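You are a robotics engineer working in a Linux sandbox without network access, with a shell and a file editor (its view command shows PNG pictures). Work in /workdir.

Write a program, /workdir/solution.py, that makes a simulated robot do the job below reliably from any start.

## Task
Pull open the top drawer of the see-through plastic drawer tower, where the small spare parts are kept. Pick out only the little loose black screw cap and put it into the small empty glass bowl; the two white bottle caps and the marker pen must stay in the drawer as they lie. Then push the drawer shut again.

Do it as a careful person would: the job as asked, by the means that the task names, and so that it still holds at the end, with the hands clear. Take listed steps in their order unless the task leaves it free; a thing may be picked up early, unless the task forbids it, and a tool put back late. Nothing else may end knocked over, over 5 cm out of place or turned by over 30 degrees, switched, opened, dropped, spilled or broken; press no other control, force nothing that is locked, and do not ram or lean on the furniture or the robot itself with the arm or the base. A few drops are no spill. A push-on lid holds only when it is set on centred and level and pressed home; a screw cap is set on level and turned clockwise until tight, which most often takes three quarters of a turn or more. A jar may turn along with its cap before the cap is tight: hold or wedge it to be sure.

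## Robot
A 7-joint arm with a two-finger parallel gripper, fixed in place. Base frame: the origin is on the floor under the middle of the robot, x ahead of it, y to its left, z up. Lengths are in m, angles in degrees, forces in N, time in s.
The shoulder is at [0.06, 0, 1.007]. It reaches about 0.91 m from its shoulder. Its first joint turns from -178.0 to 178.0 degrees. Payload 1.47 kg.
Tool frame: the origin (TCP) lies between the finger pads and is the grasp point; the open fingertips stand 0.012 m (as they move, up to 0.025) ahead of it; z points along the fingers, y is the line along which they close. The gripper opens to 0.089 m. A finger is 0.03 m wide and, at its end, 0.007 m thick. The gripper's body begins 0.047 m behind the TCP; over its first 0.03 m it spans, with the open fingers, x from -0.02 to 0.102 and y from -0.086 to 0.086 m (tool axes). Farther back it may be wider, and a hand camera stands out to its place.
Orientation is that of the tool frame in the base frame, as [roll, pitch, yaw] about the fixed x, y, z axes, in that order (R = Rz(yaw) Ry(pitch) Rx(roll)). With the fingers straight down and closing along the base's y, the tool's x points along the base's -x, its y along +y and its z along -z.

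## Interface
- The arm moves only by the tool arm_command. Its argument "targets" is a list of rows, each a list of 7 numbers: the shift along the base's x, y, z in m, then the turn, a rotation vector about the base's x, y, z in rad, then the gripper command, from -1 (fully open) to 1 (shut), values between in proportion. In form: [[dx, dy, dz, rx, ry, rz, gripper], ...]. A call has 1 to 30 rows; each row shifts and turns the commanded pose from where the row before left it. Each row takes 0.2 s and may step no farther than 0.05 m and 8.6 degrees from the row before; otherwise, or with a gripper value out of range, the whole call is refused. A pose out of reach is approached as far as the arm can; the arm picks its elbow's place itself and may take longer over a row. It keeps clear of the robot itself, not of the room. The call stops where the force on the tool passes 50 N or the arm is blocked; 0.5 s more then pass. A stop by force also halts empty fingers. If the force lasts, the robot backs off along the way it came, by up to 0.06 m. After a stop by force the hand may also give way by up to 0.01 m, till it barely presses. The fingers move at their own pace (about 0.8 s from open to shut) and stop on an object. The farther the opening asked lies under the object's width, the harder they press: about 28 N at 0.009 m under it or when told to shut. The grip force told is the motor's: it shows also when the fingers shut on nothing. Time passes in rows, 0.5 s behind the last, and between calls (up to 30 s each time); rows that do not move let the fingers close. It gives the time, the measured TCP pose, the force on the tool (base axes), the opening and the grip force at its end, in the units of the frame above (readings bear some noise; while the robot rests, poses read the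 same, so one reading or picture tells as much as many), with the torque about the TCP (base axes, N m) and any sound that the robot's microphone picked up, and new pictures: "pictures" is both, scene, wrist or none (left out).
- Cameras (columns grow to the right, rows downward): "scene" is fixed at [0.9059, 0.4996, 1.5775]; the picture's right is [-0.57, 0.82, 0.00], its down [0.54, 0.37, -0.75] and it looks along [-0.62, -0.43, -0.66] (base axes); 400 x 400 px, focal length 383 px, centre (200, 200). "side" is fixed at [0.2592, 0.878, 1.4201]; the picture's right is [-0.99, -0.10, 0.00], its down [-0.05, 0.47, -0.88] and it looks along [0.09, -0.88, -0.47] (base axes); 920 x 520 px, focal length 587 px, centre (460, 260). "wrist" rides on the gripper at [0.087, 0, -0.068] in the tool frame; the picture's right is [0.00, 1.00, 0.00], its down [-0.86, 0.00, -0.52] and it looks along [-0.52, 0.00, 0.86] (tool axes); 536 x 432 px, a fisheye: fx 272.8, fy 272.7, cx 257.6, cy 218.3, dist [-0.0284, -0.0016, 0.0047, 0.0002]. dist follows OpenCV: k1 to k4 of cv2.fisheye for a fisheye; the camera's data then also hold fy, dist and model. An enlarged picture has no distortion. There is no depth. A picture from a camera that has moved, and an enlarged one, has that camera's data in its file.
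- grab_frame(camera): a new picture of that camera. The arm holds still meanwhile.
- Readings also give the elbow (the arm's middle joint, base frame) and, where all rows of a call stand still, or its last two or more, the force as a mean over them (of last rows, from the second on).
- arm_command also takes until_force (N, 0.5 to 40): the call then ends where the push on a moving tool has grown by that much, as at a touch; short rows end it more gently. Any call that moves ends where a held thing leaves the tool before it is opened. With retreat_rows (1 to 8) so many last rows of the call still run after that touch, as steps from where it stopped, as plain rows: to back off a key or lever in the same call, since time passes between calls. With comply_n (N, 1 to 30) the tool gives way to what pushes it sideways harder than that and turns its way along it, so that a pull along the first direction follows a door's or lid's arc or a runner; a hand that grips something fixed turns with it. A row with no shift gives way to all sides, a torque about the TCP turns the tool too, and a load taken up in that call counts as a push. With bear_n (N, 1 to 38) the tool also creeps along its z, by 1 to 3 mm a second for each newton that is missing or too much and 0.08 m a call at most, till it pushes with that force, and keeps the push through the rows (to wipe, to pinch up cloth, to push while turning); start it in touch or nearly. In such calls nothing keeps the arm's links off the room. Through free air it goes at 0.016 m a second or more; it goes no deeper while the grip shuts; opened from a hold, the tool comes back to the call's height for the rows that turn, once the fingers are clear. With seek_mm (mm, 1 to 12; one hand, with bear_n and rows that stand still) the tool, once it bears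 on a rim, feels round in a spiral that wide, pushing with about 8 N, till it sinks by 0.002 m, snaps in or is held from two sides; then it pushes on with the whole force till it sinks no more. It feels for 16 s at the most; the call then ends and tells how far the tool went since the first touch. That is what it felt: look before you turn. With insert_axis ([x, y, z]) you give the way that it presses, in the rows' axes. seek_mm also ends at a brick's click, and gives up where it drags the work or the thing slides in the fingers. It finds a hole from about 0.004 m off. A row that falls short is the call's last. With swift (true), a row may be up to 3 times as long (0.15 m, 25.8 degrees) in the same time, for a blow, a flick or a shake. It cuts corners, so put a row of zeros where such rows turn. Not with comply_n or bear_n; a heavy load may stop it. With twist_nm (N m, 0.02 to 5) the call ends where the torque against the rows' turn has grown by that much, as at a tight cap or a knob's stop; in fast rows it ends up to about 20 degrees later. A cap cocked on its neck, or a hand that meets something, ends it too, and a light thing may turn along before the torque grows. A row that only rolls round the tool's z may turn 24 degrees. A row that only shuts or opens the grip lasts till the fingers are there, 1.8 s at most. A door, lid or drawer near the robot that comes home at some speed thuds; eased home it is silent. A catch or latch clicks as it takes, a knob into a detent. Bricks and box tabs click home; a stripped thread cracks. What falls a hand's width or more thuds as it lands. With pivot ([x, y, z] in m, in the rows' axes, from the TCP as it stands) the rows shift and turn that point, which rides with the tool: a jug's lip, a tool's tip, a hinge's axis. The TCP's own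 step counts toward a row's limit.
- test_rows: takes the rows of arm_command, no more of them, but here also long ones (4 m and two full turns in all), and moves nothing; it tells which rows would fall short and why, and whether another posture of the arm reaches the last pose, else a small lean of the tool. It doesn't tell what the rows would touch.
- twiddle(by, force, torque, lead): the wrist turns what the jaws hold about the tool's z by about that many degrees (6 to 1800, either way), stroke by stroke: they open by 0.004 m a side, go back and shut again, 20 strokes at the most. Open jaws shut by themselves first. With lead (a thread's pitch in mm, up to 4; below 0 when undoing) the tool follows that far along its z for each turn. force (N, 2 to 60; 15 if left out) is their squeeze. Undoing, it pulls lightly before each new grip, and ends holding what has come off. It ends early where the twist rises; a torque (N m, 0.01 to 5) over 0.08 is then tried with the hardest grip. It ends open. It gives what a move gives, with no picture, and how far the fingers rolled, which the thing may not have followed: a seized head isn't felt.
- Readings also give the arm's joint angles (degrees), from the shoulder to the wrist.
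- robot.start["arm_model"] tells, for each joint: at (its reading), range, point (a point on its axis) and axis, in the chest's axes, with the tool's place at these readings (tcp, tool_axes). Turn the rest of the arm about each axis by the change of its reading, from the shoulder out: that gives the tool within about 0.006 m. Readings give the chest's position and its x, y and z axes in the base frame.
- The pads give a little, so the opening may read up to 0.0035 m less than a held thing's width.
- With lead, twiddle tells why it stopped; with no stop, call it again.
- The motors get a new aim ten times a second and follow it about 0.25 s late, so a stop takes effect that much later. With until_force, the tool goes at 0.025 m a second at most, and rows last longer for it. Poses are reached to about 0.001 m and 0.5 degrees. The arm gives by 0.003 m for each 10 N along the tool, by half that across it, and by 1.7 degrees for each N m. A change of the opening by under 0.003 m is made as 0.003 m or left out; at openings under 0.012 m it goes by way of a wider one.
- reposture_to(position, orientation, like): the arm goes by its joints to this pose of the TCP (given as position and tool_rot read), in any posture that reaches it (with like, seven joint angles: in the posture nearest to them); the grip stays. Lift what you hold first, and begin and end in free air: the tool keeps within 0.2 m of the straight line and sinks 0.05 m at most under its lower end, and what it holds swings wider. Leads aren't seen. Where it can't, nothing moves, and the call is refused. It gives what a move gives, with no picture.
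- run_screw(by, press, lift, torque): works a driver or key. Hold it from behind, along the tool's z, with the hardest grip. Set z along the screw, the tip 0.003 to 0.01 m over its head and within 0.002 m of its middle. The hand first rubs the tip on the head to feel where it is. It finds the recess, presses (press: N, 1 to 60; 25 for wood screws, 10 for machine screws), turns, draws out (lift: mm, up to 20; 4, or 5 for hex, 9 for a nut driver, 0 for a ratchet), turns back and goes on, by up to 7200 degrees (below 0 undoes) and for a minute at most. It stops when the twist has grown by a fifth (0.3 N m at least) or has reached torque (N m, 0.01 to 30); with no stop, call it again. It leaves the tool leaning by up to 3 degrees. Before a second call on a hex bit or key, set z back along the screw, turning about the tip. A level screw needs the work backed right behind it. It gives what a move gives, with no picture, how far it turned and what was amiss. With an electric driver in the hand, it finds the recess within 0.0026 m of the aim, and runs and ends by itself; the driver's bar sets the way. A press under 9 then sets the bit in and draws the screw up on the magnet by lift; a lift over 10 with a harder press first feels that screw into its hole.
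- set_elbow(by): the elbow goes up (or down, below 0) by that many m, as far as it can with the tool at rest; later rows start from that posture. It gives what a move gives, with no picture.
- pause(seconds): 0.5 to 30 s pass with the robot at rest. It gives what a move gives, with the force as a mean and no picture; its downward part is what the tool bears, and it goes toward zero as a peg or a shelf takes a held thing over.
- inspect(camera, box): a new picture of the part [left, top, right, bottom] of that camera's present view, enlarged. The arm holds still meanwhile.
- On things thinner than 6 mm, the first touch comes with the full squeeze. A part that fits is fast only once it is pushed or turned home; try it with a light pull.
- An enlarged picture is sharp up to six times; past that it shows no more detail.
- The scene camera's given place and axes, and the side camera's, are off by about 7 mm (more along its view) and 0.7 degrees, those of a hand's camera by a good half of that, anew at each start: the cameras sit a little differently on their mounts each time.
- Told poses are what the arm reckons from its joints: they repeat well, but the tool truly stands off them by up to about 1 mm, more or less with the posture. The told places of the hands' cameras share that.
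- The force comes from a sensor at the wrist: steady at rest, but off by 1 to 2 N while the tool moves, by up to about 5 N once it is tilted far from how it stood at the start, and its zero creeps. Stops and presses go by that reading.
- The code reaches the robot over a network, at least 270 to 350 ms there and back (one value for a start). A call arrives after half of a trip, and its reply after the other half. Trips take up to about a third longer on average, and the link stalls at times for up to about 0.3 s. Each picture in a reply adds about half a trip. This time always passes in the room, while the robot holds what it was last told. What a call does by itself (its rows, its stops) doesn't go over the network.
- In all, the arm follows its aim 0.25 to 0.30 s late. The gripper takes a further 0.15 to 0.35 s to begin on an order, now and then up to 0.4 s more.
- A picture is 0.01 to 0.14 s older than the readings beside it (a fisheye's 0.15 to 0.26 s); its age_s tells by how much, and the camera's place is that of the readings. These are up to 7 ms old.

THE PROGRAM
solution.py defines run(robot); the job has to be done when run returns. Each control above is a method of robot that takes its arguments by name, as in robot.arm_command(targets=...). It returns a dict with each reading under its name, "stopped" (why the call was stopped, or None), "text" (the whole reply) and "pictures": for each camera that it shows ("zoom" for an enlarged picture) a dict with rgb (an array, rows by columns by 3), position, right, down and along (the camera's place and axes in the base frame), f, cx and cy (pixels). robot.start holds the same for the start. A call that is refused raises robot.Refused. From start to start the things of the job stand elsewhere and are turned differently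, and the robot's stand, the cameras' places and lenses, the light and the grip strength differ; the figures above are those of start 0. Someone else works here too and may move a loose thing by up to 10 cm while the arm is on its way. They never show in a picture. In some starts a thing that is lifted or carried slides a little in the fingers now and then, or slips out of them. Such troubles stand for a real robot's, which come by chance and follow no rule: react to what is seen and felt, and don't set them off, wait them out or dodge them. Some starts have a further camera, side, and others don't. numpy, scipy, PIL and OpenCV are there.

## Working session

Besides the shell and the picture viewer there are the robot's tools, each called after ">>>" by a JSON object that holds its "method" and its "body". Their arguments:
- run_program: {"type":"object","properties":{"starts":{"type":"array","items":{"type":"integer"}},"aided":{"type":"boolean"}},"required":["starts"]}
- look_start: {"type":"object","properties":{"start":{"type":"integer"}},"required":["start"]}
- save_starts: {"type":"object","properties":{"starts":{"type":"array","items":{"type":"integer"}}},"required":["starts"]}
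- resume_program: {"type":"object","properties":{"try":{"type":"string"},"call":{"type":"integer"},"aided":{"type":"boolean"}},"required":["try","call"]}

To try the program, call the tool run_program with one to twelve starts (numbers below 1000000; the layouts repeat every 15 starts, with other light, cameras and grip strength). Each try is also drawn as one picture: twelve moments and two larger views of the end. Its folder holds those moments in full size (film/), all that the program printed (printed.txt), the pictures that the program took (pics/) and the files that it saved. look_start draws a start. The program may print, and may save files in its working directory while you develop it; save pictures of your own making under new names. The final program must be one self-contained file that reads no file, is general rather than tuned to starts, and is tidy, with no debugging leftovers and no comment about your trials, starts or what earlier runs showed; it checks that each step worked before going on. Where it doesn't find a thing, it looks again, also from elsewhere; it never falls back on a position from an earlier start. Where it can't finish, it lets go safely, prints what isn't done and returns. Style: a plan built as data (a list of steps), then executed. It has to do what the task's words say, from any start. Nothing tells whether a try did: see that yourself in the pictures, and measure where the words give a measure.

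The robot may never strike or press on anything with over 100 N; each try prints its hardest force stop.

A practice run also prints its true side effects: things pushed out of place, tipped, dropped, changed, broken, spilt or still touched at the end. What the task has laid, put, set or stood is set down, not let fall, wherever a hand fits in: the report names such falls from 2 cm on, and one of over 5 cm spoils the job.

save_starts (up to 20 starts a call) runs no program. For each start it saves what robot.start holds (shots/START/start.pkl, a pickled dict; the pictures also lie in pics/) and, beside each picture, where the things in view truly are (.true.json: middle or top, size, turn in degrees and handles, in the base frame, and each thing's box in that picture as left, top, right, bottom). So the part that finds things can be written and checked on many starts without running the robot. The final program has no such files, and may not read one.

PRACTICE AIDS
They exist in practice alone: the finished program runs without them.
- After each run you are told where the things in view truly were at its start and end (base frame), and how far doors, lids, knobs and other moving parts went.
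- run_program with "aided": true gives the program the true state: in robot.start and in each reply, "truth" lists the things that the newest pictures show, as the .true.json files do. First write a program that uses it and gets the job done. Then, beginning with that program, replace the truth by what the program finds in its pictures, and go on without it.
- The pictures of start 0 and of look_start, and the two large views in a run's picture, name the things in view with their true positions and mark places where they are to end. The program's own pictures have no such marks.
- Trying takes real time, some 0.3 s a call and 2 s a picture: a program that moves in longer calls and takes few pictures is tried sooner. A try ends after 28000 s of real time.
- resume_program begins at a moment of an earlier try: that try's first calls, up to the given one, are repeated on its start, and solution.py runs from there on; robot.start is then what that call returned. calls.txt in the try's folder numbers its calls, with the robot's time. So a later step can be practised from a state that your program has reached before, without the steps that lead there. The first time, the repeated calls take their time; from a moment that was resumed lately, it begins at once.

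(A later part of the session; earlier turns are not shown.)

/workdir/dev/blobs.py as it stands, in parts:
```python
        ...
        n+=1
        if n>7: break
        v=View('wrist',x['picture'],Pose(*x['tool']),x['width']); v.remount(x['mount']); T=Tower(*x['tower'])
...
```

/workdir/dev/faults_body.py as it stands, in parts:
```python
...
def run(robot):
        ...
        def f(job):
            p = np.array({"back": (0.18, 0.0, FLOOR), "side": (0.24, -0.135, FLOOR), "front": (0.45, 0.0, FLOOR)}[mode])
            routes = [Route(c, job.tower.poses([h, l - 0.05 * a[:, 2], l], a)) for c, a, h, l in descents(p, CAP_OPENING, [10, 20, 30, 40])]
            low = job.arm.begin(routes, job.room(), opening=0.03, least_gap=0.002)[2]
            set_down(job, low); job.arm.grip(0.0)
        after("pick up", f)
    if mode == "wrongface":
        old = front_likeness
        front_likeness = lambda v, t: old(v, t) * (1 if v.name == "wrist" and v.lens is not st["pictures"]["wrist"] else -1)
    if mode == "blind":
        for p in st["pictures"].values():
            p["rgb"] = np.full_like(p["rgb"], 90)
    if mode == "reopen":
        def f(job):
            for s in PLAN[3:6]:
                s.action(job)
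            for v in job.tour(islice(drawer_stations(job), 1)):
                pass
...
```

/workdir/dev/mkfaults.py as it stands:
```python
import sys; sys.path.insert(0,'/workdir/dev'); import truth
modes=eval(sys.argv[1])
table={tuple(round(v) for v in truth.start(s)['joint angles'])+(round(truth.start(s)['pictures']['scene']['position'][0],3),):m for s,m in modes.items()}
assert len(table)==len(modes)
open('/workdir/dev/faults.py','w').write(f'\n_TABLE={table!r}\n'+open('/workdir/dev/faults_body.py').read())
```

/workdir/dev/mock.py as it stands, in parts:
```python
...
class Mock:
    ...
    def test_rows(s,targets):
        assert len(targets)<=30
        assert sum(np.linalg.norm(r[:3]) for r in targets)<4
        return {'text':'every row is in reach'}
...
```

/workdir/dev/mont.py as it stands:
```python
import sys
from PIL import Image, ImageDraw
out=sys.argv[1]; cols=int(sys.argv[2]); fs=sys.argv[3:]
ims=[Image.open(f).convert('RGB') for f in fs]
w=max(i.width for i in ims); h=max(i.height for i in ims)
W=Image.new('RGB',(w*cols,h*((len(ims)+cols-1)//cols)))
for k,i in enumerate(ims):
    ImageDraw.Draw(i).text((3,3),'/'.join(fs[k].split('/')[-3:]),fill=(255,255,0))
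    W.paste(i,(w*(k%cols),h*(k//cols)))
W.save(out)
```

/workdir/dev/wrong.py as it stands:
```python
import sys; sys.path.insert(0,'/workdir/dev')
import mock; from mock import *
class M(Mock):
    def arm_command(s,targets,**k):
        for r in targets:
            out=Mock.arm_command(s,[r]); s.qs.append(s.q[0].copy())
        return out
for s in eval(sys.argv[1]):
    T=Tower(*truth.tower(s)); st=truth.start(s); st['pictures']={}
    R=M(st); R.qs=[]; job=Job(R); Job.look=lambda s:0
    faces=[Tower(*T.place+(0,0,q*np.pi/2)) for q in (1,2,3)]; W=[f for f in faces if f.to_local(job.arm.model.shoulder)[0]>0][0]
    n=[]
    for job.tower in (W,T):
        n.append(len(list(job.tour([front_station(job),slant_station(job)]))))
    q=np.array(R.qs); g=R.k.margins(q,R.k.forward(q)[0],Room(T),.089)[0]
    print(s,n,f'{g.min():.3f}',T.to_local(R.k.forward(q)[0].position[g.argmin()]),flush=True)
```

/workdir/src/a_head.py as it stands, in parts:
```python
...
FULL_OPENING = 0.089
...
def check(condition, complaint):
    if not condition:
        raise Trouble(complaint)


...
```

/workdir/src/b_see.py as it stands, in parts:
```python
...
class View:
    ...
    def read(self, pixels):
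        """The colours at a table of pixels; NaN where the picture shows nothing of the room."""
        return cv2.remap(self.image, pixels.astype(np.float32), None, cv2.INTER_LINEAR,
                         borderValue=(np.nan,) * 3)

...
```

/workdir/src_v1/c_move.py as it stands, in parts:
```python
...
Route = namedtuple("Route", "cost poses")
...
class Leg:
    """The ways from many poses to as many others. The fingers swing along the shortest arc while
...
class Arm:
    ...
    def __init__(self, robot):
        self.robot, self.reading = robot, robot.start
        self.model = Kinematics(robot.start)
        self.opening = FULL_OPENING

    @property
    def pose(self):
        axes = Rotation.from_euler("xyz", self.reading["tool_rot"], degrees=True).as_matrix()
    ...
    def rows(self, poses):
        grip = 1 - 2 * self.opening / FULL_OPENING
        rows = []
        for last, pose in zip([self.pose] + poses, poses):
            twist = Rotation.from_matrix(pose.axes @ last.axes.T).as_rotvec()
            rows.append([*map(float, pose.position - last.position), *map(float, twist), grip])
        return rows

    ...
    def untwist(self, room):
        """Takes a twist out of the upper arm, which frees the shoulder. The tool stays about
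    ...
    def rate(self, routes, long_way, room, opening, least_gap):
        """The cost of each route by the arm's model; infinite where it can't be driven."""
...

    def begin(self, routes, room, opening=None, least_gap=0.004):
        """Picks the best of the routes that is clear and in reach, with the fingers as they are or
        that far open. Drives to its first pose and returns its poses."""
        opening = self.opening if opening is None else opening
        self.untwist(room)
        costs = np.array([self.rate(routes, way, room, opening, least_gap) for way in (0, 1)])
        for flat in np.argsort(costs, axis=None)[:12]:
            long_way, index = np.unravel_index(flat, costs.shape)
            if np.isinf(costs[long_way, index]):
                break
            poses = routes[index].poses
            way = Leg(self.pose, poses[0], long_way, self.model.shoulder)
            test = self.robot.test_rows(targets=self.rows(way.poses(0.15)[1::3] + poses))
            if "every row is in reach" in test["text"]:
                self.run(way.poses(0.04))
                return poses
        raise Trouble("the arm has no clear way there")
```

```bash
cd /workdir; python - <<'E'
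p='/workdir/src/c_move.py'; s=open(p).read()
a=s.index('    def begin(self, routes, room')
s=s[:a]+'''    def enter(self, routes, room, opening, least_gap):
        """Drives to the first pose of the best route that is clear and in reach. Returns that
        route's poses, or None."""
        self.untwist(room)
        costs = np.array([self.rate(routes, way, room, opening, least_gap) for way in (0, 1)])
        for flat in np.argsort(costs, axis=None)[:12]:
            long_way, index = np.unravel_index(flat, costs.shape)
            if np.isinf(costs[long_way, index]):
                break
            poses = routes[index].poses
            way = Leg(self.pose, poses[0], long_way, self.model.shoulder)
            test = self.robot.test_rows(targets=self.rows(way.poses(0.15)[1::3] + poses))
            if "every row is in reach" in test["text"]:
                self.run(way.poses(0.04))
                return poses
        return None

    def begin(self, routes, room, opening=None, least_gap=0.004):
        """Enters one of the routes, if need be by way of the arm's first pose, and returns its
        poses. It has to be clear with the fingers as they are or that far open."""
        terms = room, self.opening if opening is None else opening, least_gap
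        poses = self.enter(routes, *terms)
        if poses is None and self.enter([Route(0, [self.first_pose])], *terms):
            poses = self.enter(routes, *terms)
        check(poses is not None, "the arm has no clear way there")
        return poses


'''
s=s.replace('''        self.opening = FULL_OPENING

    @property
    def pose''','''        self.first_pose, self.opening = self.pose, FULL_OPENING

    @property
    def pose''')
open(p,'w').write(s)
p='/workdir/dev/faults_body.py'; s=open(p).read()
s=s.replace('''    if mode == "blind":''','''    if mode in ("wrongface", "noside"):
        st["pictures"].pop("side")
    if mode == "blind":''').replace('"front": (0.45,','"front": (0.42,')
open(p,'w').write(s)
E
bash dev/both.sh dev/wrong.py "[12,27]" "[42,0]"
python dev/mkfaults.py "{19:'back',21:'side',22:'beside',24:'blind',29:'front',27:'wrongface',48:'noside',32:'top',35:'back',38:'top',41:'side',43:'blind'}"; bash dev/build.sh dev/trace.py dev/faults.py
```

```text
Passing over a viewpoint: the arm has no clear way there.
Passing over a viewpoint: the arm has no clear way there.
0 [2, 2] 0.015 [-0.08  0.33  1.03]
12 [1, 2] 0.006 [ 0.068 -0.333  1.03 ]
27 [1, 2] 0.008 [ 0.068 -0.333  1.08 ]
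42 [2, 2] 0.008 [ 0.08 -0.33  1.03]
1242 solution.py
```

>>> {"method": "run_program", "body": {"starts": [19,21,22,24,27,29,32,35,38,41,43,48]}}

```text
start 19: the program ran to its end; ended at 203 s after 94 calls; force stops 0; side effects: none; picture: runs/014_start19/film.png
truly, at the start (base frame, m): top drawer tower drawer middle [0.703, -0.138, 0.729], slid to 0.0 (shut 0.0, open 0.304); small glass bowl middle [0.782, -0.115, 0.92], turned 177.0 degrees
truly, at the end (base frame, m): top drawer tower drawer middle [0.703, -0.138, 0.729], slid to -0.0 (shut 0.0, open 0.304); vial cap middle [0.777, -0.105, 0.891], turned 116.0 degrees; small glass bowl middle [0.782, -0.115, 0.92], turned 177.0 degrees
truly, parts that move: top drawer tower drawer slides from 0 (shut) to 304 (open) mm: 0 at the start, 0 to 304.2 on the way, -0 at the end; yellow dye lid turns from 0 (shut) to 165 (open) degrees: -0 at the start, -0 to -0 on the way, -0 at the end; second drawer tower drawer slides from 0 (shut) to 304 (open) mm: 0 at the start, 0 to 0 on the way, 0 at the end; red dye lid turns from 0 (shut) to 165 (open) degrees: -0 at the start, -0 to -0 on the way, -0 at the end; third drawer tower drawer slides from 0 (shut) to 304 (open) mm: 0 at the start, 0 to 0 on the way, 0 at the end
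MODE back
Could not set the cap down in the bowl: the cap slipped from the fingers.
Done: the cap lies in the bowl and the drawer is shut.

start 21: the program ran to its end; ended at 228 s after 101 calls; force stops 0; side effects: none; picture: runs/014_start21/film.png
truly, at the start (base frame, m): top drawer tower drawer middle [0.633, 0.216, 0.729], slid to 0.0 (shut 0.0, open 0.304); small glass bowl middle [0.54, 0.224, 0.92], turned -120.0 degrees
truly, at the end (base frame, m): top drawer tower drawer middle [0.633, 0.216, 0.729], slid to -0.0 (shut 0.0, open 0.304); vial cap middle [0.537, 0.243, 0.891], turned 100.0 degrees; small glass bowl middle [0.54, 0.224, 0.92], turned -120.0 degrees
truly, parts that move: top drawer tower drawer slides from 0 (shut) to 304 (open) mm: 0 at the start, 0 to 304.2 on the way, -0 at the end; red dye lid turns from 0 (shut) to 165 (open) degrees: -0 at the start, -0 to -0 on the way, -0 at the end; yellow dye lid turns from 0 (shut) to 165 (open) degrees: -0 at the start, -0 to -0 on the way, -0 at the end; second drawer tower drawer slides from 0 (shut) to 304 (open) mm: 0 at the start, 0 to 0 on the way, 0 at the end
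MODE side
Could not set the cap down in the bowl: the cap slipped from the fingers.
Could not pick up the black cap: the cap doesn't show there.
Done: the cap lies in the bowl and the drawer is shut.

start 22: the program ran to its end; ended at 215 s after 110 calls; force stops 0; side effects: none; picture: runs/014_start22/film.png
truly, at the start (base frame, m): top drawer tower drawer middle [0.739, -0.102, 0.729], slid to 0.0 (shut 0.0, open 0.304); small glass bowl middle [0.765, 0.028, 0.92], turned 117.0 degrees
truly, at the end (base frame, m): top drawer tower drawer middle [0.739, -0.102, 0.729], slid to -0.0 (shut 0.0, open 0.304); vial cap middle [0.762, 0.027, 0.891], turned -2.0 degrees; small glass bowl middle [0.765, 0.028, 0.92], turned 118.0 degrees
truly, parts that move: top drawer tower drawer slides from 0 (shut) to 304 (open) mm: 0 at the start, 0 to 304.2 on the way, -0 at the end; red dye lid turns from 0 (shut) to 165 (open) degrees: -0 at the start, -0 to -0 on the way, -0 at the end; yellow dye lid turns from 0 (shut) to 165 (open) degrees: -0 at the start, -0 to -0 on the way, -0 at the end; second drawer tower drawer slides from 0 (shut) to 304 (open) mm: 0 at the start, 0 to 0 on the way, 0 at the end
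MODE beside
Could not set the cap down in the bowl: the cap slipped from the fingers.
Could not pick up the black cap: the cap doesn't show there.
Done: the cap lies in the bowl and the drawer is shut.

start 24: the program ran to its end; ended at 153 s after 74 calls; force stops 0; side effects: none; picture: runs/014_start24/film.png
truly, at the start (base frame, m): top drawer tower drawer middle [0.633, -0.138, 0.729], slid to 0.0 (shut 0.0, open 0.304); small glass bowl middle [0.692, -0.054, 0.92], turned 22.0 degrees
truly, at the end (base frame, m): top drawer tower drawer middle [0.633, -0.138, 0.729], slid to -0.0 (shut 0.0, open 0.304); vial cap middle [0.692, -0.053, 0.891], turned 115.0 degrees; small glass bowl middle [0.692, -0.054, 0.92], turned 22.0 degrees
truly, parts that move: top drawer tower drawer slides from 0 (shut) to 304 (open) mm: 0 at the start, 0 to 302.9 on the way, -0 at the end; red dye lid turns from 0 (shut) to 165 (open) degrees: -0 at the start, -0 to -0 on the way, -0 at the end; second drawer tower drawer slides from 0 (shut) to 304 (open) mm: 0 at the start, 0 to 0 on the way, 0 at the end; yellow dye lid turns from 0 (shut) to 165 (open) degrees: -0 at the start, -0 to -0 on the way, -0 at the end
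MODE blind
Done: the cap lies in the bowl and the drawer is shut.

start 27: the program ran to its end; ended at 166 s after 80 calls; force stops 0; side effects: none; picture: runs/014_start27/film.png
truly, at the start (base frame, m): top drawer tower drawer middle [0.216, 0.491, 0.729], slid to 0.0 (shut 0.0, open 0.304); vial cap middle [0.26, 0.447, 0.672], turned -45.0 degrees; small glass bowl middle [0.091, 0.498, 0.92], turned -87.0 degrees
truly, at the end (base frame, m): top drawer tower drawer middle [0.216, 0.491, 0.729], slid to -0.0 (shut 0.0, open 0.304); vial cap middle [0.09, 0.498, 0.891], turned 17.0 degrees; small glass bowl middle [0.091, 0.498, 0.92], turned -87.0 degrees
truly, parts that move: top drawer tower drawer slides from 0 (shut) to 304 (open) mm: 0 at the start, 0 to 304.2 on the way, -0 at the end; yellow dye lid turns from 0 (shut) to 165 (open) degrees: -0 at the start, -0 to -0 on the way, -0 at the end; red dye lid turns from 0 (shut) to 165 (open) degrees: -0 at the start, -0 to -0 on the way, -0 at the end; second drawer tower drawer slides from 0 (shut) to 304 (open) mm: 0 at the start, 0 to 0 on the way, 0 at the end
MODE wrongface
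Done: the cap lies in the bowl and the drawer is shut.

start 29: the program ran to its end; ended at 320 s after 149 calls; force stops 0; side effects: none; picture: runs/014_start29/film.png
truly, at the start (base frame, m): top drawer tower drawer middle [0.703, -0.138, 0.729], slid to 0.0 (shut 0.0, open 0.304); small glass bowl middle [0.699, -0.211, 0.92], turned 82.0 degrees
truly, at the end (base frame, m): top drawer tower drawer middle [0.703, -0.138, 0.729], slid to -0.0 (shut 0.0, open 0.304); vial cap middle [0.702, -0.215, 0.891], turned 31.0 degrees; small glass bowl middle [0.7, -0.212, 0.92], turned 82.0 degrees
truly, parts that move: top drawer tower drawer slides from 0 (shut) to 304 (open) mm: 0 at the start, 0 to 304.2 on the way, -0 at the end; red dye lid turns from 0 (shut) to 165 (open) degrees: -0 at the start, -0 to -0 on the way, -0 at the end; yellow dye lid turns from 0 (shut) to 165 (open) degrees: -0 at the start, -0 to -0 on the way, -0 at the end; second drawer tower drawer slides from 0 (shut) to 304 (open) mm: 0 at the start, 0 to 0 on the way, 0 at the end; third drawer tower drawer slides from 0 (shut) to 304 (open) mm: 0 at the start, 0 to 0 on the way, 0 at the end
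MODE front
Could not set the cap down in the bowl: the cap slipped from the fingers.
Could not pick up the black cap: the cap doesn't show there.
Could not set the cap down in the bowl: the arm ended 0.290 m off its aim (stopped in row 5: the held thing left the tool; the commanded pose is now the measured one).
Could not set the cap down in the bowl: the arm ended 0.322 m off its aim (stopped in row 6: the held thing left the tool; the commanded pose is now the measured one).
Could not pick up the black cap: the cap doesn't show there.
Done: the cap lies in the bowl and the drawer is shut.

start 32: the program ran to its end; ended at 200 s after 110 calls; force stops 0; side effects: none; picture: runs/014_start32/film.png
truly, at the start (base frame, m): top drawer tower drawer middle [0.595, 0.4, 0.729], slid to 0.0 (shut 0.0, open 0.304); small glass bowl middle [0.557, 0.279, 0.92], turned -89.0 degrees
truly, at the end (base frame, m): top drawer tower drawer middle [0.595, 0.4, 0.729], slid to -0.0 (shut 0.0, open 0.304); vial cap middle [0.506, 0.32, 0.891], turned 73.0 degrees; small glass bowl middle [0.506, 0.325, 0.92], turned -89.0 degrees
truly, parts that move: top drawer tower drawer slides from 0 (shut) to 304 (open) mm: 0 at the start, 0 to 304.2 on the way, -0 at the end; red dye lid turns from 0 (shut) to 165 (open) degrees: -0 at the start, -0 to -0 on the way, -0 at the end; second drawer tower drawer slides from 0 (shut) to 304 (open) mm: 0 at the start, 0 to 0 on the way, 0 at the end; yellow dye lid turns from 0 (shut) to 165 (open) degrees: -0 at the start, -0 to -0 on the way, -0 at the end
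MODE top
Could not set the cap down in the bowl: the cap slipped from the fingers.
Done: the cap lies in the bowl and the drawer is shut.

start 35: the program ran to its end; ended at 202 s after 92 calls; force stops 0; side effects: none; picture: runs/014_start35/film.png
truly, at the start (base frame, m): top drawer tower drawer middle [0.145, -0.774, 0.729], slid to 0.0 (shut 0.0, open 0.304); small glass bowl middle [0.222, -0.738, 0.92], turned -98.0 degrees
truly, at the end (base frame, m): top drawer tower drawer middle [0.145, -0.774, 0.729], slid to -0.0 (shut 0.0, open 0.304); vial cap middle [0.219, -0.747, 0.894], turned -157.0 degrees; small glass bowl middle [0.222, -0.739, 0.92], turned -98.0 degrees
truly, parts that move: top drawer tower drawer slides from 0 (shut) to 304 (open) mm: 0 at the start, 0 to 304.2 on the way, -0 at the end; second drawer tower drawer slides from 0 (shut) to 304 (open) mm: 0 at the start, 0 to 0 on the way, 0 at the end; red dye lid turns from 0 (shut) to 165 (open) degrees: -0 at the start, -0 to -0 on the way, -0 at the end; yellow dye lid turns from 0 (shut) to 165 (open) degrees: -0 at the start, -0 to -0 on the way, -0 at the end; third drawer tower drawer slides from 0 (shut) to 304 (open) mm: 0 at the start, 0 to 0 on the way, 0 at the end
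MODE back
Could not set the cap down in the bowl: the cap slipped from the fingers.
Done: the cap lies in the bowl and the drawer is shut.

start 38: the program ran to its end; ended at 188 s after 91 calls; force stops 0; side effects: none; picture: runs/014_start38/film.png
truly, at the start (base frame, m): top drawer tower drawer middle [0.4, -0.595, 0.729], slid to 0.0 (shut 0.0, open 0.304); small glass bowl middle [0.479, -0.644, 0.92], turned 139.0 degrees
truly, at the end (base frame, m): top drawer tower drawer middle [0.4, -0.595, 0.729], slid to -0.0 (shut 0.0, open 0.304); vial cap middle [0.481, -0.645, 0.891], turned 112.0 degrees; small glass bowl middle [0.479, -0.644, 0.92], turned 139.0 degrees
truly, parts that move: top drawer tower drawer slides from 0 (shut) to 304 (open) mm: 0 at the start, 0 to 304.2 on the way, -0 at the end; second drawer tower drawer slides from 0 (shut) to 304 (open) mm: 0 at the start, 0 to 0 on the way, 0 at the end; red dye lid turns from 0 (shut) to 165 (open) degrees: -0 at the start, -0 to -0 on the way, -0 at the end; yellow dye lid turns from 0 (shut) to 165 (open) degrees: -0 at the start, -0 to -0 on the way, -0 at the end
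MODE top
Could not set the cap down in the bowl: the cap slipped from the fingers.
Done: the cap lies in the bowl and the drawer is shut.

start 41: the program ran to its end; ended at 231 s after 102 calls; force stops 0; side effects: none; picture: runs/014_start41/film.png
truly, at the start (base frame, m): top drawer tower drawer middle [0.703, -0.138, 0.729], slid to 0.0 (shut 0.0, open 0.304); small glass bowl middle [0.659, -0.212, 0.92], turned 109.0 degrees
truly, at the end (base frame, m): top drawer tower drawer middle [0.703, -0.138, 0.729], slid to -0.0 (shut 0.0, open 0.304); vial cap middle [0.658, -0.195, 0.891], turned 129.0 degrees; small glass bowl middle [0.659, -0.212, 0.92], turned 109.0 degrees
truly, parts that move: top drawer tower drawer slides from 0 (shut) to 304 (open) mm: 0 at the start, 0 to 304.2 on the way, -0 at the end; red dye lid turns from 0 (shut) to 165 (open) degrees: -0 at the start, -0 to -0 on the way, -0 at the end; second drawer tower drawer slides from 0 (shut) to 304 (open) mm: 0 at the start, 0 to 0 on the way, 0 at the end; yellow dye lid turns from 0 (shut) to 165 (open) degrees: -0 at the start, -0 to -0 on the way, -0 at the end
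MODE side
Could not set the cap down in the bowl: the cap slipped from the fingers.
Could not pick up the black cap: the cap doesn't show there.
Done: the cap lies in the bowl and the drawer is shut.

start 43: the program ran to its end; ended at 149 s after 71 calls; force stops 0; side effects: none; picture: runs/014_start43/film.png
truly, at the start (base frame, m): top drawer tower drawer middle [0.55, 0.545, 0.729], slid to 0.0 (shut 0.0, open 0.304); small glass bowl middle [0.448, 0.623, 0.92], turned -71.0 degrees
truly, at the end (base frame, m): top drawer tower drawer middle [0.55, 0.545, 0.729], slid to -0.0 (shut 0.0, open 0.304); vial cap middle [0.454, 0.613, 0.891], turned -77.0 degrees; small glass bowl middle [0.449, 0.623, 0.92], turned -71.0 degrees
truly, parts that move: top drawer tower drawer slides from 0 (shut) to 304 (open) mm: 0 at the start, 0 to 304.2 on the way, -0 at the end; second drawer tower drawer slides from 0 (shut) to 304 (open) mm: 0 at the start, 0 to 0 on the way, 0 at the end; red dye lid turns from 0 (shut) to 165 (open) degrees: -0 at the start, -0 to -0 on the way, -0 at the end; yellow dye lid turns from 0 (shut) to 165 (open) degrees: -0 at the start, -0 to -0 on the way, -0 at the end
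MODE blind
Done: the cap lies in the bowl and the drawer is shut.

start 48: the program ran to its end; ended at 163 s after 78 calls; force stops 0; side effects: none; picture: runs/014_start48/film.png
truly, at the start (base frame, m): top drawer tower drawer middle [0.595, 0.4, 0.729], slid to 0.0 (shut 0.0, open 0.304); small glass bowl middle [0.557, 0.312, 0.92], turned 69.0 degrees
truly, at the end (base frame, m): top drawer tower drawer middle [0.595, 0.4, 0.729], slid to -0.0 (shut 0.0, open 0.304); vial cap middle [0.558, 0.312, 0.891], turned 152.0 degrees; small glass bowl middle [0.557, 0.312, 0.92], turned 69.0 degrees
truly, parts that move: top drawer tower drawer slides from 0 (shut) to 304 (open) mm: 0 at the start, 0 to 304.2 on the way, -0 at the end; red dye lid turns from 0 (shut) to 165 (open) degrees: -0 at the start, -0 to -0 on the way, -0 at the end; yellow dye lid turns from 0 (shut) to 165 (open) degrees: -0 at the start, -0 to -0 on the way, -0 at the end; second drawer tower drawer slides from 0 (shut) to 304 (open) mm: 0 at the start, 0 to 0 on the way, 0 at the end
MODE noside
Done: the cap lies in the bowl and the drawer is shut.
```

```bash
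cd /workdir; sed -n '/FAULT/,/^see_cap/p' runs/014_start29/log.txt | grep -v untwist | sed 's/ q=\[[^]]*\]//' | cut -c1-200; ls runs/014_start29/pics | grep png | tr '\n' ' '
```

```text
FAULT
    t=101.5 rows=15  p=[0.4137, 0.1538, 1.0106] F=[0.4, -0.2, 0.1] w=0.0177  
  BEGIN 792 fingers [ 0.  0. -1.] camera [ 1.     -0.0029  0.    ]
    t=103.5 rows=6  p=[0.4141, 0.1531, 0.7792] F=[0.2, 0.0, 0.2] w=0.0177  
    t=110.7 rows=33 {'until_force': 2} p=[0.4144, 0.1534, 0.6913] F=[0.0, 0.1, 0.6] w=0.0177 stopped in row 30: the force on the tool changed by as much as was asked; the commanded pose now lies on th
  FEEL 2 -1.8
    t=111.7 rows=1  p=[0.4138, 0.1533, 0.6948] F=[-0.1, -0.2, 0.1] w=0.0177  
    t=113.2 rows=1  p=[0.4138, 0.1533, 0.6947] F=[0.0, -0.2, 0.1] w=0.0268  
    t=114.3 rows=1  p=[0.4138, 0.1533, 0.6947] F=[0.0, 0.0, 0.1] w=0.0268  
    t=117.9 rows=14  p=[0.4139, 0.1533, 1.0106] F=[0.1, -0.2, 0.3] w=0.0268  
    t=119.6 rows=1  p=[0.4139, 0.1534, 1.0103] F=[0.2, -0.2, 0.3] w=0.0  
place_cap
    t=126.5 rows=14  p=[0.6837, -0.2088, 1.0105] F=[0.1, 0.7, 0.5] w=0.0  
  BEGIN 792 fingers [ 0.1646 -0.0553 -0.9848] camera [ 0.9336 -0.3134  0.1736]
TROUBLE Trouble('the cap slipped from the fingers')
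pick_cap
    t=131.8 rows=20  p=[0.4756, 0.0888, 1.0095] F=[-0.1, 0.1, 0.0] w=0.0887  
  BEGIN 3 fingers [ 0.  0. -1.] camera [-0.7051  0.7091  0.    ]
  CAP True [0.4214 0.0003 0.665 ] [0.4125 0.1542 0.665 ] marker [0.3505 0.0494 0.243  0.0468]
    t=140.8 rows=17  p=[0.4712, 0.1548, 1.0098] F=[0.4, 0.3, -0.1] w=0.0395  
  BEGIN 792 fingers [-0.1736  0.0005 -0.9848] camera [ 0.9848 -0.0028 -0.1736]
    t=143.8 rows=10  p=[0.4227, 0.1537, 0.741] F=[-0.1, 0.3, 0.0] w=0.0395  
  CAP False [0.4214 0.0003 0.665 ] [0.4125 0.1542 0.665 ] marker [0.3507 0.0527 0.2432 0.0533]
TROUBLE Trouble("the cap doesn't show there")
    t=145.5 rows=1  p=[0.4227, 0.1537, 0.741] F=[-0.1, 0.3, 0.0] w=0.0395  
    t=149.0 rows=13  p=[0.47, 0.1537, 1.0104] F=[0.3, 0.4, 0.2] w=0.0395  
pick_cap
    t=155.2 rows=17  p=[0.4773, 0.089, 1.0105] F=[-0.1, 0.3, -0.1] w=0.0883  
  BEGIN 3 fingers [ 0.  0. -1.] camera [-0.7051  0.7091  0.    ]
  CAP True [0.4213 0.     0.665 ] [0.4128 0.1543 0.665 ] marker [0.3505 0.049  0.2431 0.0475]
    t=164.4 rows=17  p=[0.4699, 0.1539, 1.0098] F=[0.0, 0.0, 0.2] w=0.0395  
  BEGIN 792 fingers [-0.1736  0.0005 -0.9848] camera [ 0.9848 -0.0028 -0.1736]
    t=167.3 rows=10  p=[0.4229, 0.1542, 0.741] F=[-0.1, 0.3, 0.2] w=0.0395  
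  CAP False [0.4213 0.     0.665 ] [0.4128 0.1543 0.665 ] marker [0.3505 0.0531 0.243  0.0543]
    t=169.0 rows=1  p=[0.4194, 0.1542, 0.7168] F=[0.1, 0.4, 0.4] w=0.0395  
    t=172.1 rows=12 {'until_force': 3} p=[0.414, 0.1544, 0.6917] F=[-0.3, 0.1, 0.9] w=0.0395 stopped in row 11: the force on the tool changed by as much as was asked; the commanded pose now lies on th
  FEEL 3 0.1
    t=173.1 rows=1  p=[0.4147, 0.1543, 0.6937] F=[-0.1, 0.2, -0.1] w=0.0395  
    t=174.8 rows=1  p=[0.4145, 0.1544, 0.6936] F=[0.0, 0.4, -0.1] w=0.0177  
    t=175.9 rows=1  p=[0.4145, 0.1544, 0.6936] F=[-0.1, 0.3, -0.1] w=0.0177  
    t=179.6 rows=14  p=[0.4702, 0.154, 1.0104] F=[-0.1, 0.2, -0.2] w=0.0177  
place_cap
    t=184.6 rows=13  p=[0.5723, 0.0596, 1.0103] F=[-0.2, 0.4, -0.2] w=0.0 stopped in row 5: the held thing left the tool; the commanded pose is now the measured one 
   ! begin Trouble('the arm ended 0.290 m off its aim (stopped in row 5: the held thing left the tool; the commanded pose is now the measured one)')
TROUBLE Trouble('the arm ended 0.290 m off its aim (stopped in row 5: the held thing left the tool; the commanded pose is now the measured one)')
pick_cap
    t=189.5 rows=18  p=[0.477, 0.0892, 1.0103] F=[0.4, 0.4, 0.2] w=0.0887  
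  BEGIN 3 fingers [ 0.  0. -1.] camera [-0.7051  0.7091  0.    ]
  CAP True [ 0.1815 -0.0173  0.665 ] [ 0.594  -0.0035  0.665 ] marker [0.3505 0.0491 0.243  0.0483]
    t=196.5 rows=6  p=[0.4046, 0.1904, 1.0101] F=[0.2, 0.2, 0.2] w=0.0395  
  BEGIN 792 fingers [ 0.4532 -0.4558 -0.766 ] camera [-0.7053  0.3422 -0.6209]
    t=199.8 rows=12  p=[0.5667, 0.0278, 0.7347] F=[0.6, 0.2, 0.1] w=0.0395  
  CAP True [ 0.1831 -0.0174  0.665 ] [ 0.593  -0.0023  0.665 ] marker [0.3505 0.0491 0.243  0.0483]
    t=201.6 rows=1  p=[0.577, 0.0173, 0.7158] F=[0.1, 0.2, 0.0] w=0.0395  
    t=204.7 rows=11 {'until_force': 3} p=[0.5897, 0.0047, 0.6973] F=[0.3, 0.2, 0.2] w=0.0395 stopped in row 11: the force on the tool changed by as much as was asked; the commanded pose now lies on th
  FEEL 3 1.2
    t=205.8 rows=1  p=[0.5896, 0.0049, 0.6993] F=[0.3, 0.4, -0.2] w=0.0395  
    t=207.5 rows=1  p=[0.5896, 0.0049, 0.6992] F=[0.2, 0.4, -0.2] w=0.0177  
    t=208.6 rows=1  p=[0.5896, 0.0048, 0.6992] F=[0.0, 0.3, -0.1] w=0.0177  
    t=212.9 rows=17  p=[0.4059, 0.1903, 1.0099] F=[0.6, 0.0, 0.2] w=0.0177  
place_cap
    t=221.8 rows=15  p=[0.552, 0.0915, 1.0096] F=[0.3, 0.4, -0.3] w=0.0 stopped in row 6: the held thing left the tool; the commanded pose is now the measured one 
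   ! begin Trouble('the arm ended 0.322 m off its aim (stopped in row 6: the held thing left the tool; the commanded pose is now the measured one)')
TROUBLE Trouble('the arm ended 0.322 m off its aim (stopped in row 6: the held thing left the tool; the commanded pose is now the measured one)')
pick_cap
    t=223.9 rows=4  p=[0.4767, 0.0892, 1.0096] F=[-0.2, 0.3, -0.3] w=0.0887  
  BEGIN 3 fingers [ 0.  0. -1.] camera [-0.7051  0.7091  0.    ]
  CAP True [ 0.344  -0.0345  0.665 ] [0.4918 0.1238 0.665 ] marker [0.3511 0.0546 0.2437 0.0511]
    t=230.8 rows=2  p=[0.4921, 0.1242, 1.0102] F=[0.0, -0.3, 0.0] w=0.0405  
  BEGIN 792 fingers [ 0.  0. -1.] camera [-0.4975  0.8675  0.    ]
    t=233.6 rows=10  p=[0.4925, 0.1236, 0.74] F=[0.2, -0.1, 0.1] w=0.0405  
  CAP False [ 0.344  -0.0345  0.665 ] [0.4918 0.1238 0.665 ] marker [0.3491 0.0567 0.4559 0.0682]
TROUBLE Trouble("the cap doesn't show there")
    t=235.3 rows=1  p=[0.4922, 0.1236, 0.7397] F=[0.0, 0.0, 0.2] w=0.0405  
    t=238.7 rows=13  p=[0.492, 0.1235, 1.0103] F=[0.2, 0.1, -0.1] w=0.0405  
pick_cap
    t=241.0 rows=2  p=[0.4773, 0.0894, 1.0091] F=[0.0, 0.2, -0.1] w=0.0887  
  BEGIN 3 fingers [ 0.  0. -1.] camera [-0.7051  0.7091  0.    ]
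  CAP True [ 0.3436 -0.0349  0.665 ] [0.4923 0.1239 0.665 ] marker [0.3509 0.0543 0.2435 0.049 ]
    t=247.8 rows=2  p=[0.4921, 0.1245, 1.0105] F=[0.1, 0.1, 0.1] w=0.0401  
  BEGIN 792 fingers [ 0.  0. -1.] camera [-0.4975  0.8675  0.    ]
    t=250.6 rows=10  p=[0.4915, 0.1234, 0.7393] F=[0.1, 0.0, 0.1] w=0.0401  
  CAP False [ 0.3436 -0.0349  0.665 ] [0.4923 0.1239 0.665 ] marker [0.3487 0.0567 0.4557 0.0676]
    t=252.2 rows=1  p=[0.4927, 0.1235, 0.7149] F=[0.1, -0.3, 0.1] w=0.0401  
    t=255.2 rows=12 {'until_force': 3} p=[0.4921, 0.1241, 0.6893] F=[0.0, 0.2, 0.5] w=0.0401 stopped in row 11: the force on the tool changed by as much as was asked; the commanded pose now lies on th
  FEEL 3 0.2
    t=256.3 rows=1  p=[0.4921, 0.1242, 0.6916] F=[0.1, 0.0, -0.2] w=0.0401  
    t=258.2 rows=1  p=[0.4921, 0.1242, 0.6914] F=[0.0, 0.1, -0.2] w=0.0177  
    t=259.2 rows=1  p=[0.4921, 0.1242, 0.6914] F=[0.0, 0.1, 0.0] w=0.0177  
    t=262.9 rows=14  p=[0.492, 0.124, 1.0106] F=[0.0, 0.1, -0.1] w=0.0177  
place_cap
    t=269.3 rows=11  p=[0.6932, -0.1984, 1.0094] F=[0.5, 0.7, 0.3] w=0.0177  
  BEGIN 792 fingers [ 0.0773 -0.1555 -0.9848] camera [-0.4386  0.8817 -0.1736]
  BOWL True [-0.038  0.054  0.884] [ 0.6983 -0.2094  0.884 ]
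    t=271.2 rows=1  p=[0.6896, -0.1937, 0.9991] F=[0.2, 0.5, -0.2] w=0.0177  
    t=279.4 rows=33 {'until_force': 2} p=[0.6995, -0.2096, 0.9119] F=[0.3, 0.1, 0.0] w=0.0177 stopped in row 2: the force on the tool changed by as much as was asked; the commanded pose now lies on th
  FEEL 2 -0.7
    t=280.5 rows=1  p=[0.6987, -0.2096, 0.9155] F=[0.1, 0.1, 0.1] w=0.0177  
    t=282.0 rows=1  p=[0.6988, -0.2095, 0.9152] F=[0.1, 0.1, 0.0] w=0.0268  
    t=283.1 rows=1  p=[0.6988, -0.2095, 0.9152] F=[0.1, 0.3, -0.1] w=0.0268  
    t=285.4 rows=7  p=[0.6914, -0.1934, 1.0099] F=[0.4, 0.4, -0.3] w=0.0268  
see_cap_in_bowl
000_scene.png 000_side.png 000_wrist.png 006_wrist.png 009_wrist.png 013_wrist.png 046_wrist.png 053_wrist.png 079_wrist.png 085_wrist.png 092_wrist.png 097_wrist.png 110_wrist.png 115_wrist.png 130_wrist.png 135_wrist.png 140_wrist.png 145_wrist.png 156_wrist.png 166_wrist.png 170_wrist.png 183_wrist.png 
```

```bash
cd /workdir; python dev/mont.py /tmp/m1.png 3 runs/014_start29/pics/085_wrist.png runs/014_start29/pics/135_wrist.png runs/014_start29/pics/115_wrist.png runs/014_start21/pics/084_wrist.png $(ls runs/014_start41/pics/*_wrist.png | sed -n 8p) runs/014_start29/pics/130_wrist.png; sed -i 's/if n>7: break/if n>14: break/' dev/blobs.py; python dev/blobs.py "014_start29,014_start21,014_start41,014_start35,014_start32"
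```

```text
014_start21 Dm *14x15 18x49 | Dm -4x12 *17x17 17x53 | Dm *15x15 19x49 | D 6x17 | Dm *15x15 18x49 | D 7x17 | T ~3x12 *15x17 | T *15x16
014_start29 Dm 3x15 *15x16 19x48 | Dm *17x18 17x55 | Dm 3x17 19x48 *15x16 | Dm 4x15 17x55 2x16 | Dm 3x15 19x49 *15x16 | Dm 4x14 18x54 2x15 | Dm *11x13 3x16 19x49 | D *17x19 -7x13 | Dm 4x17 18x50 *12x14 | Dm 17x55 9x16 | Dm 3x15 18x50 *13x13 | Dm 18x55 9x16 | T 8x16 | T *12x14
014_start32 Dm *13x15 15x50 | Dm 2x14 *17x18 16x55 | Dm 15x49 | T  | Dm 15x49 | Dm 17x49 | Dm 12x49 | Dm 16x46 | Dm 14x50 | T 5x14 | T *14x16 | T *17x17 ~-7x15 | T *17x17 ~-2x14 | T *15x16
014_start35 Dm *12x14 17x46 | Dm *17x17 17x54 | Dm *13x14 17x45 | D *18x18 -10x11 | T *13x18 | T *12x17
014_start41 Dm *14x15 16x48 | Dm *16x17 18x53 | Dm *13x14 16x47 | D 5x17 | Dm *14x14 16x48 | D 5x17 | T *15x17 6x17 | T *14x16
```

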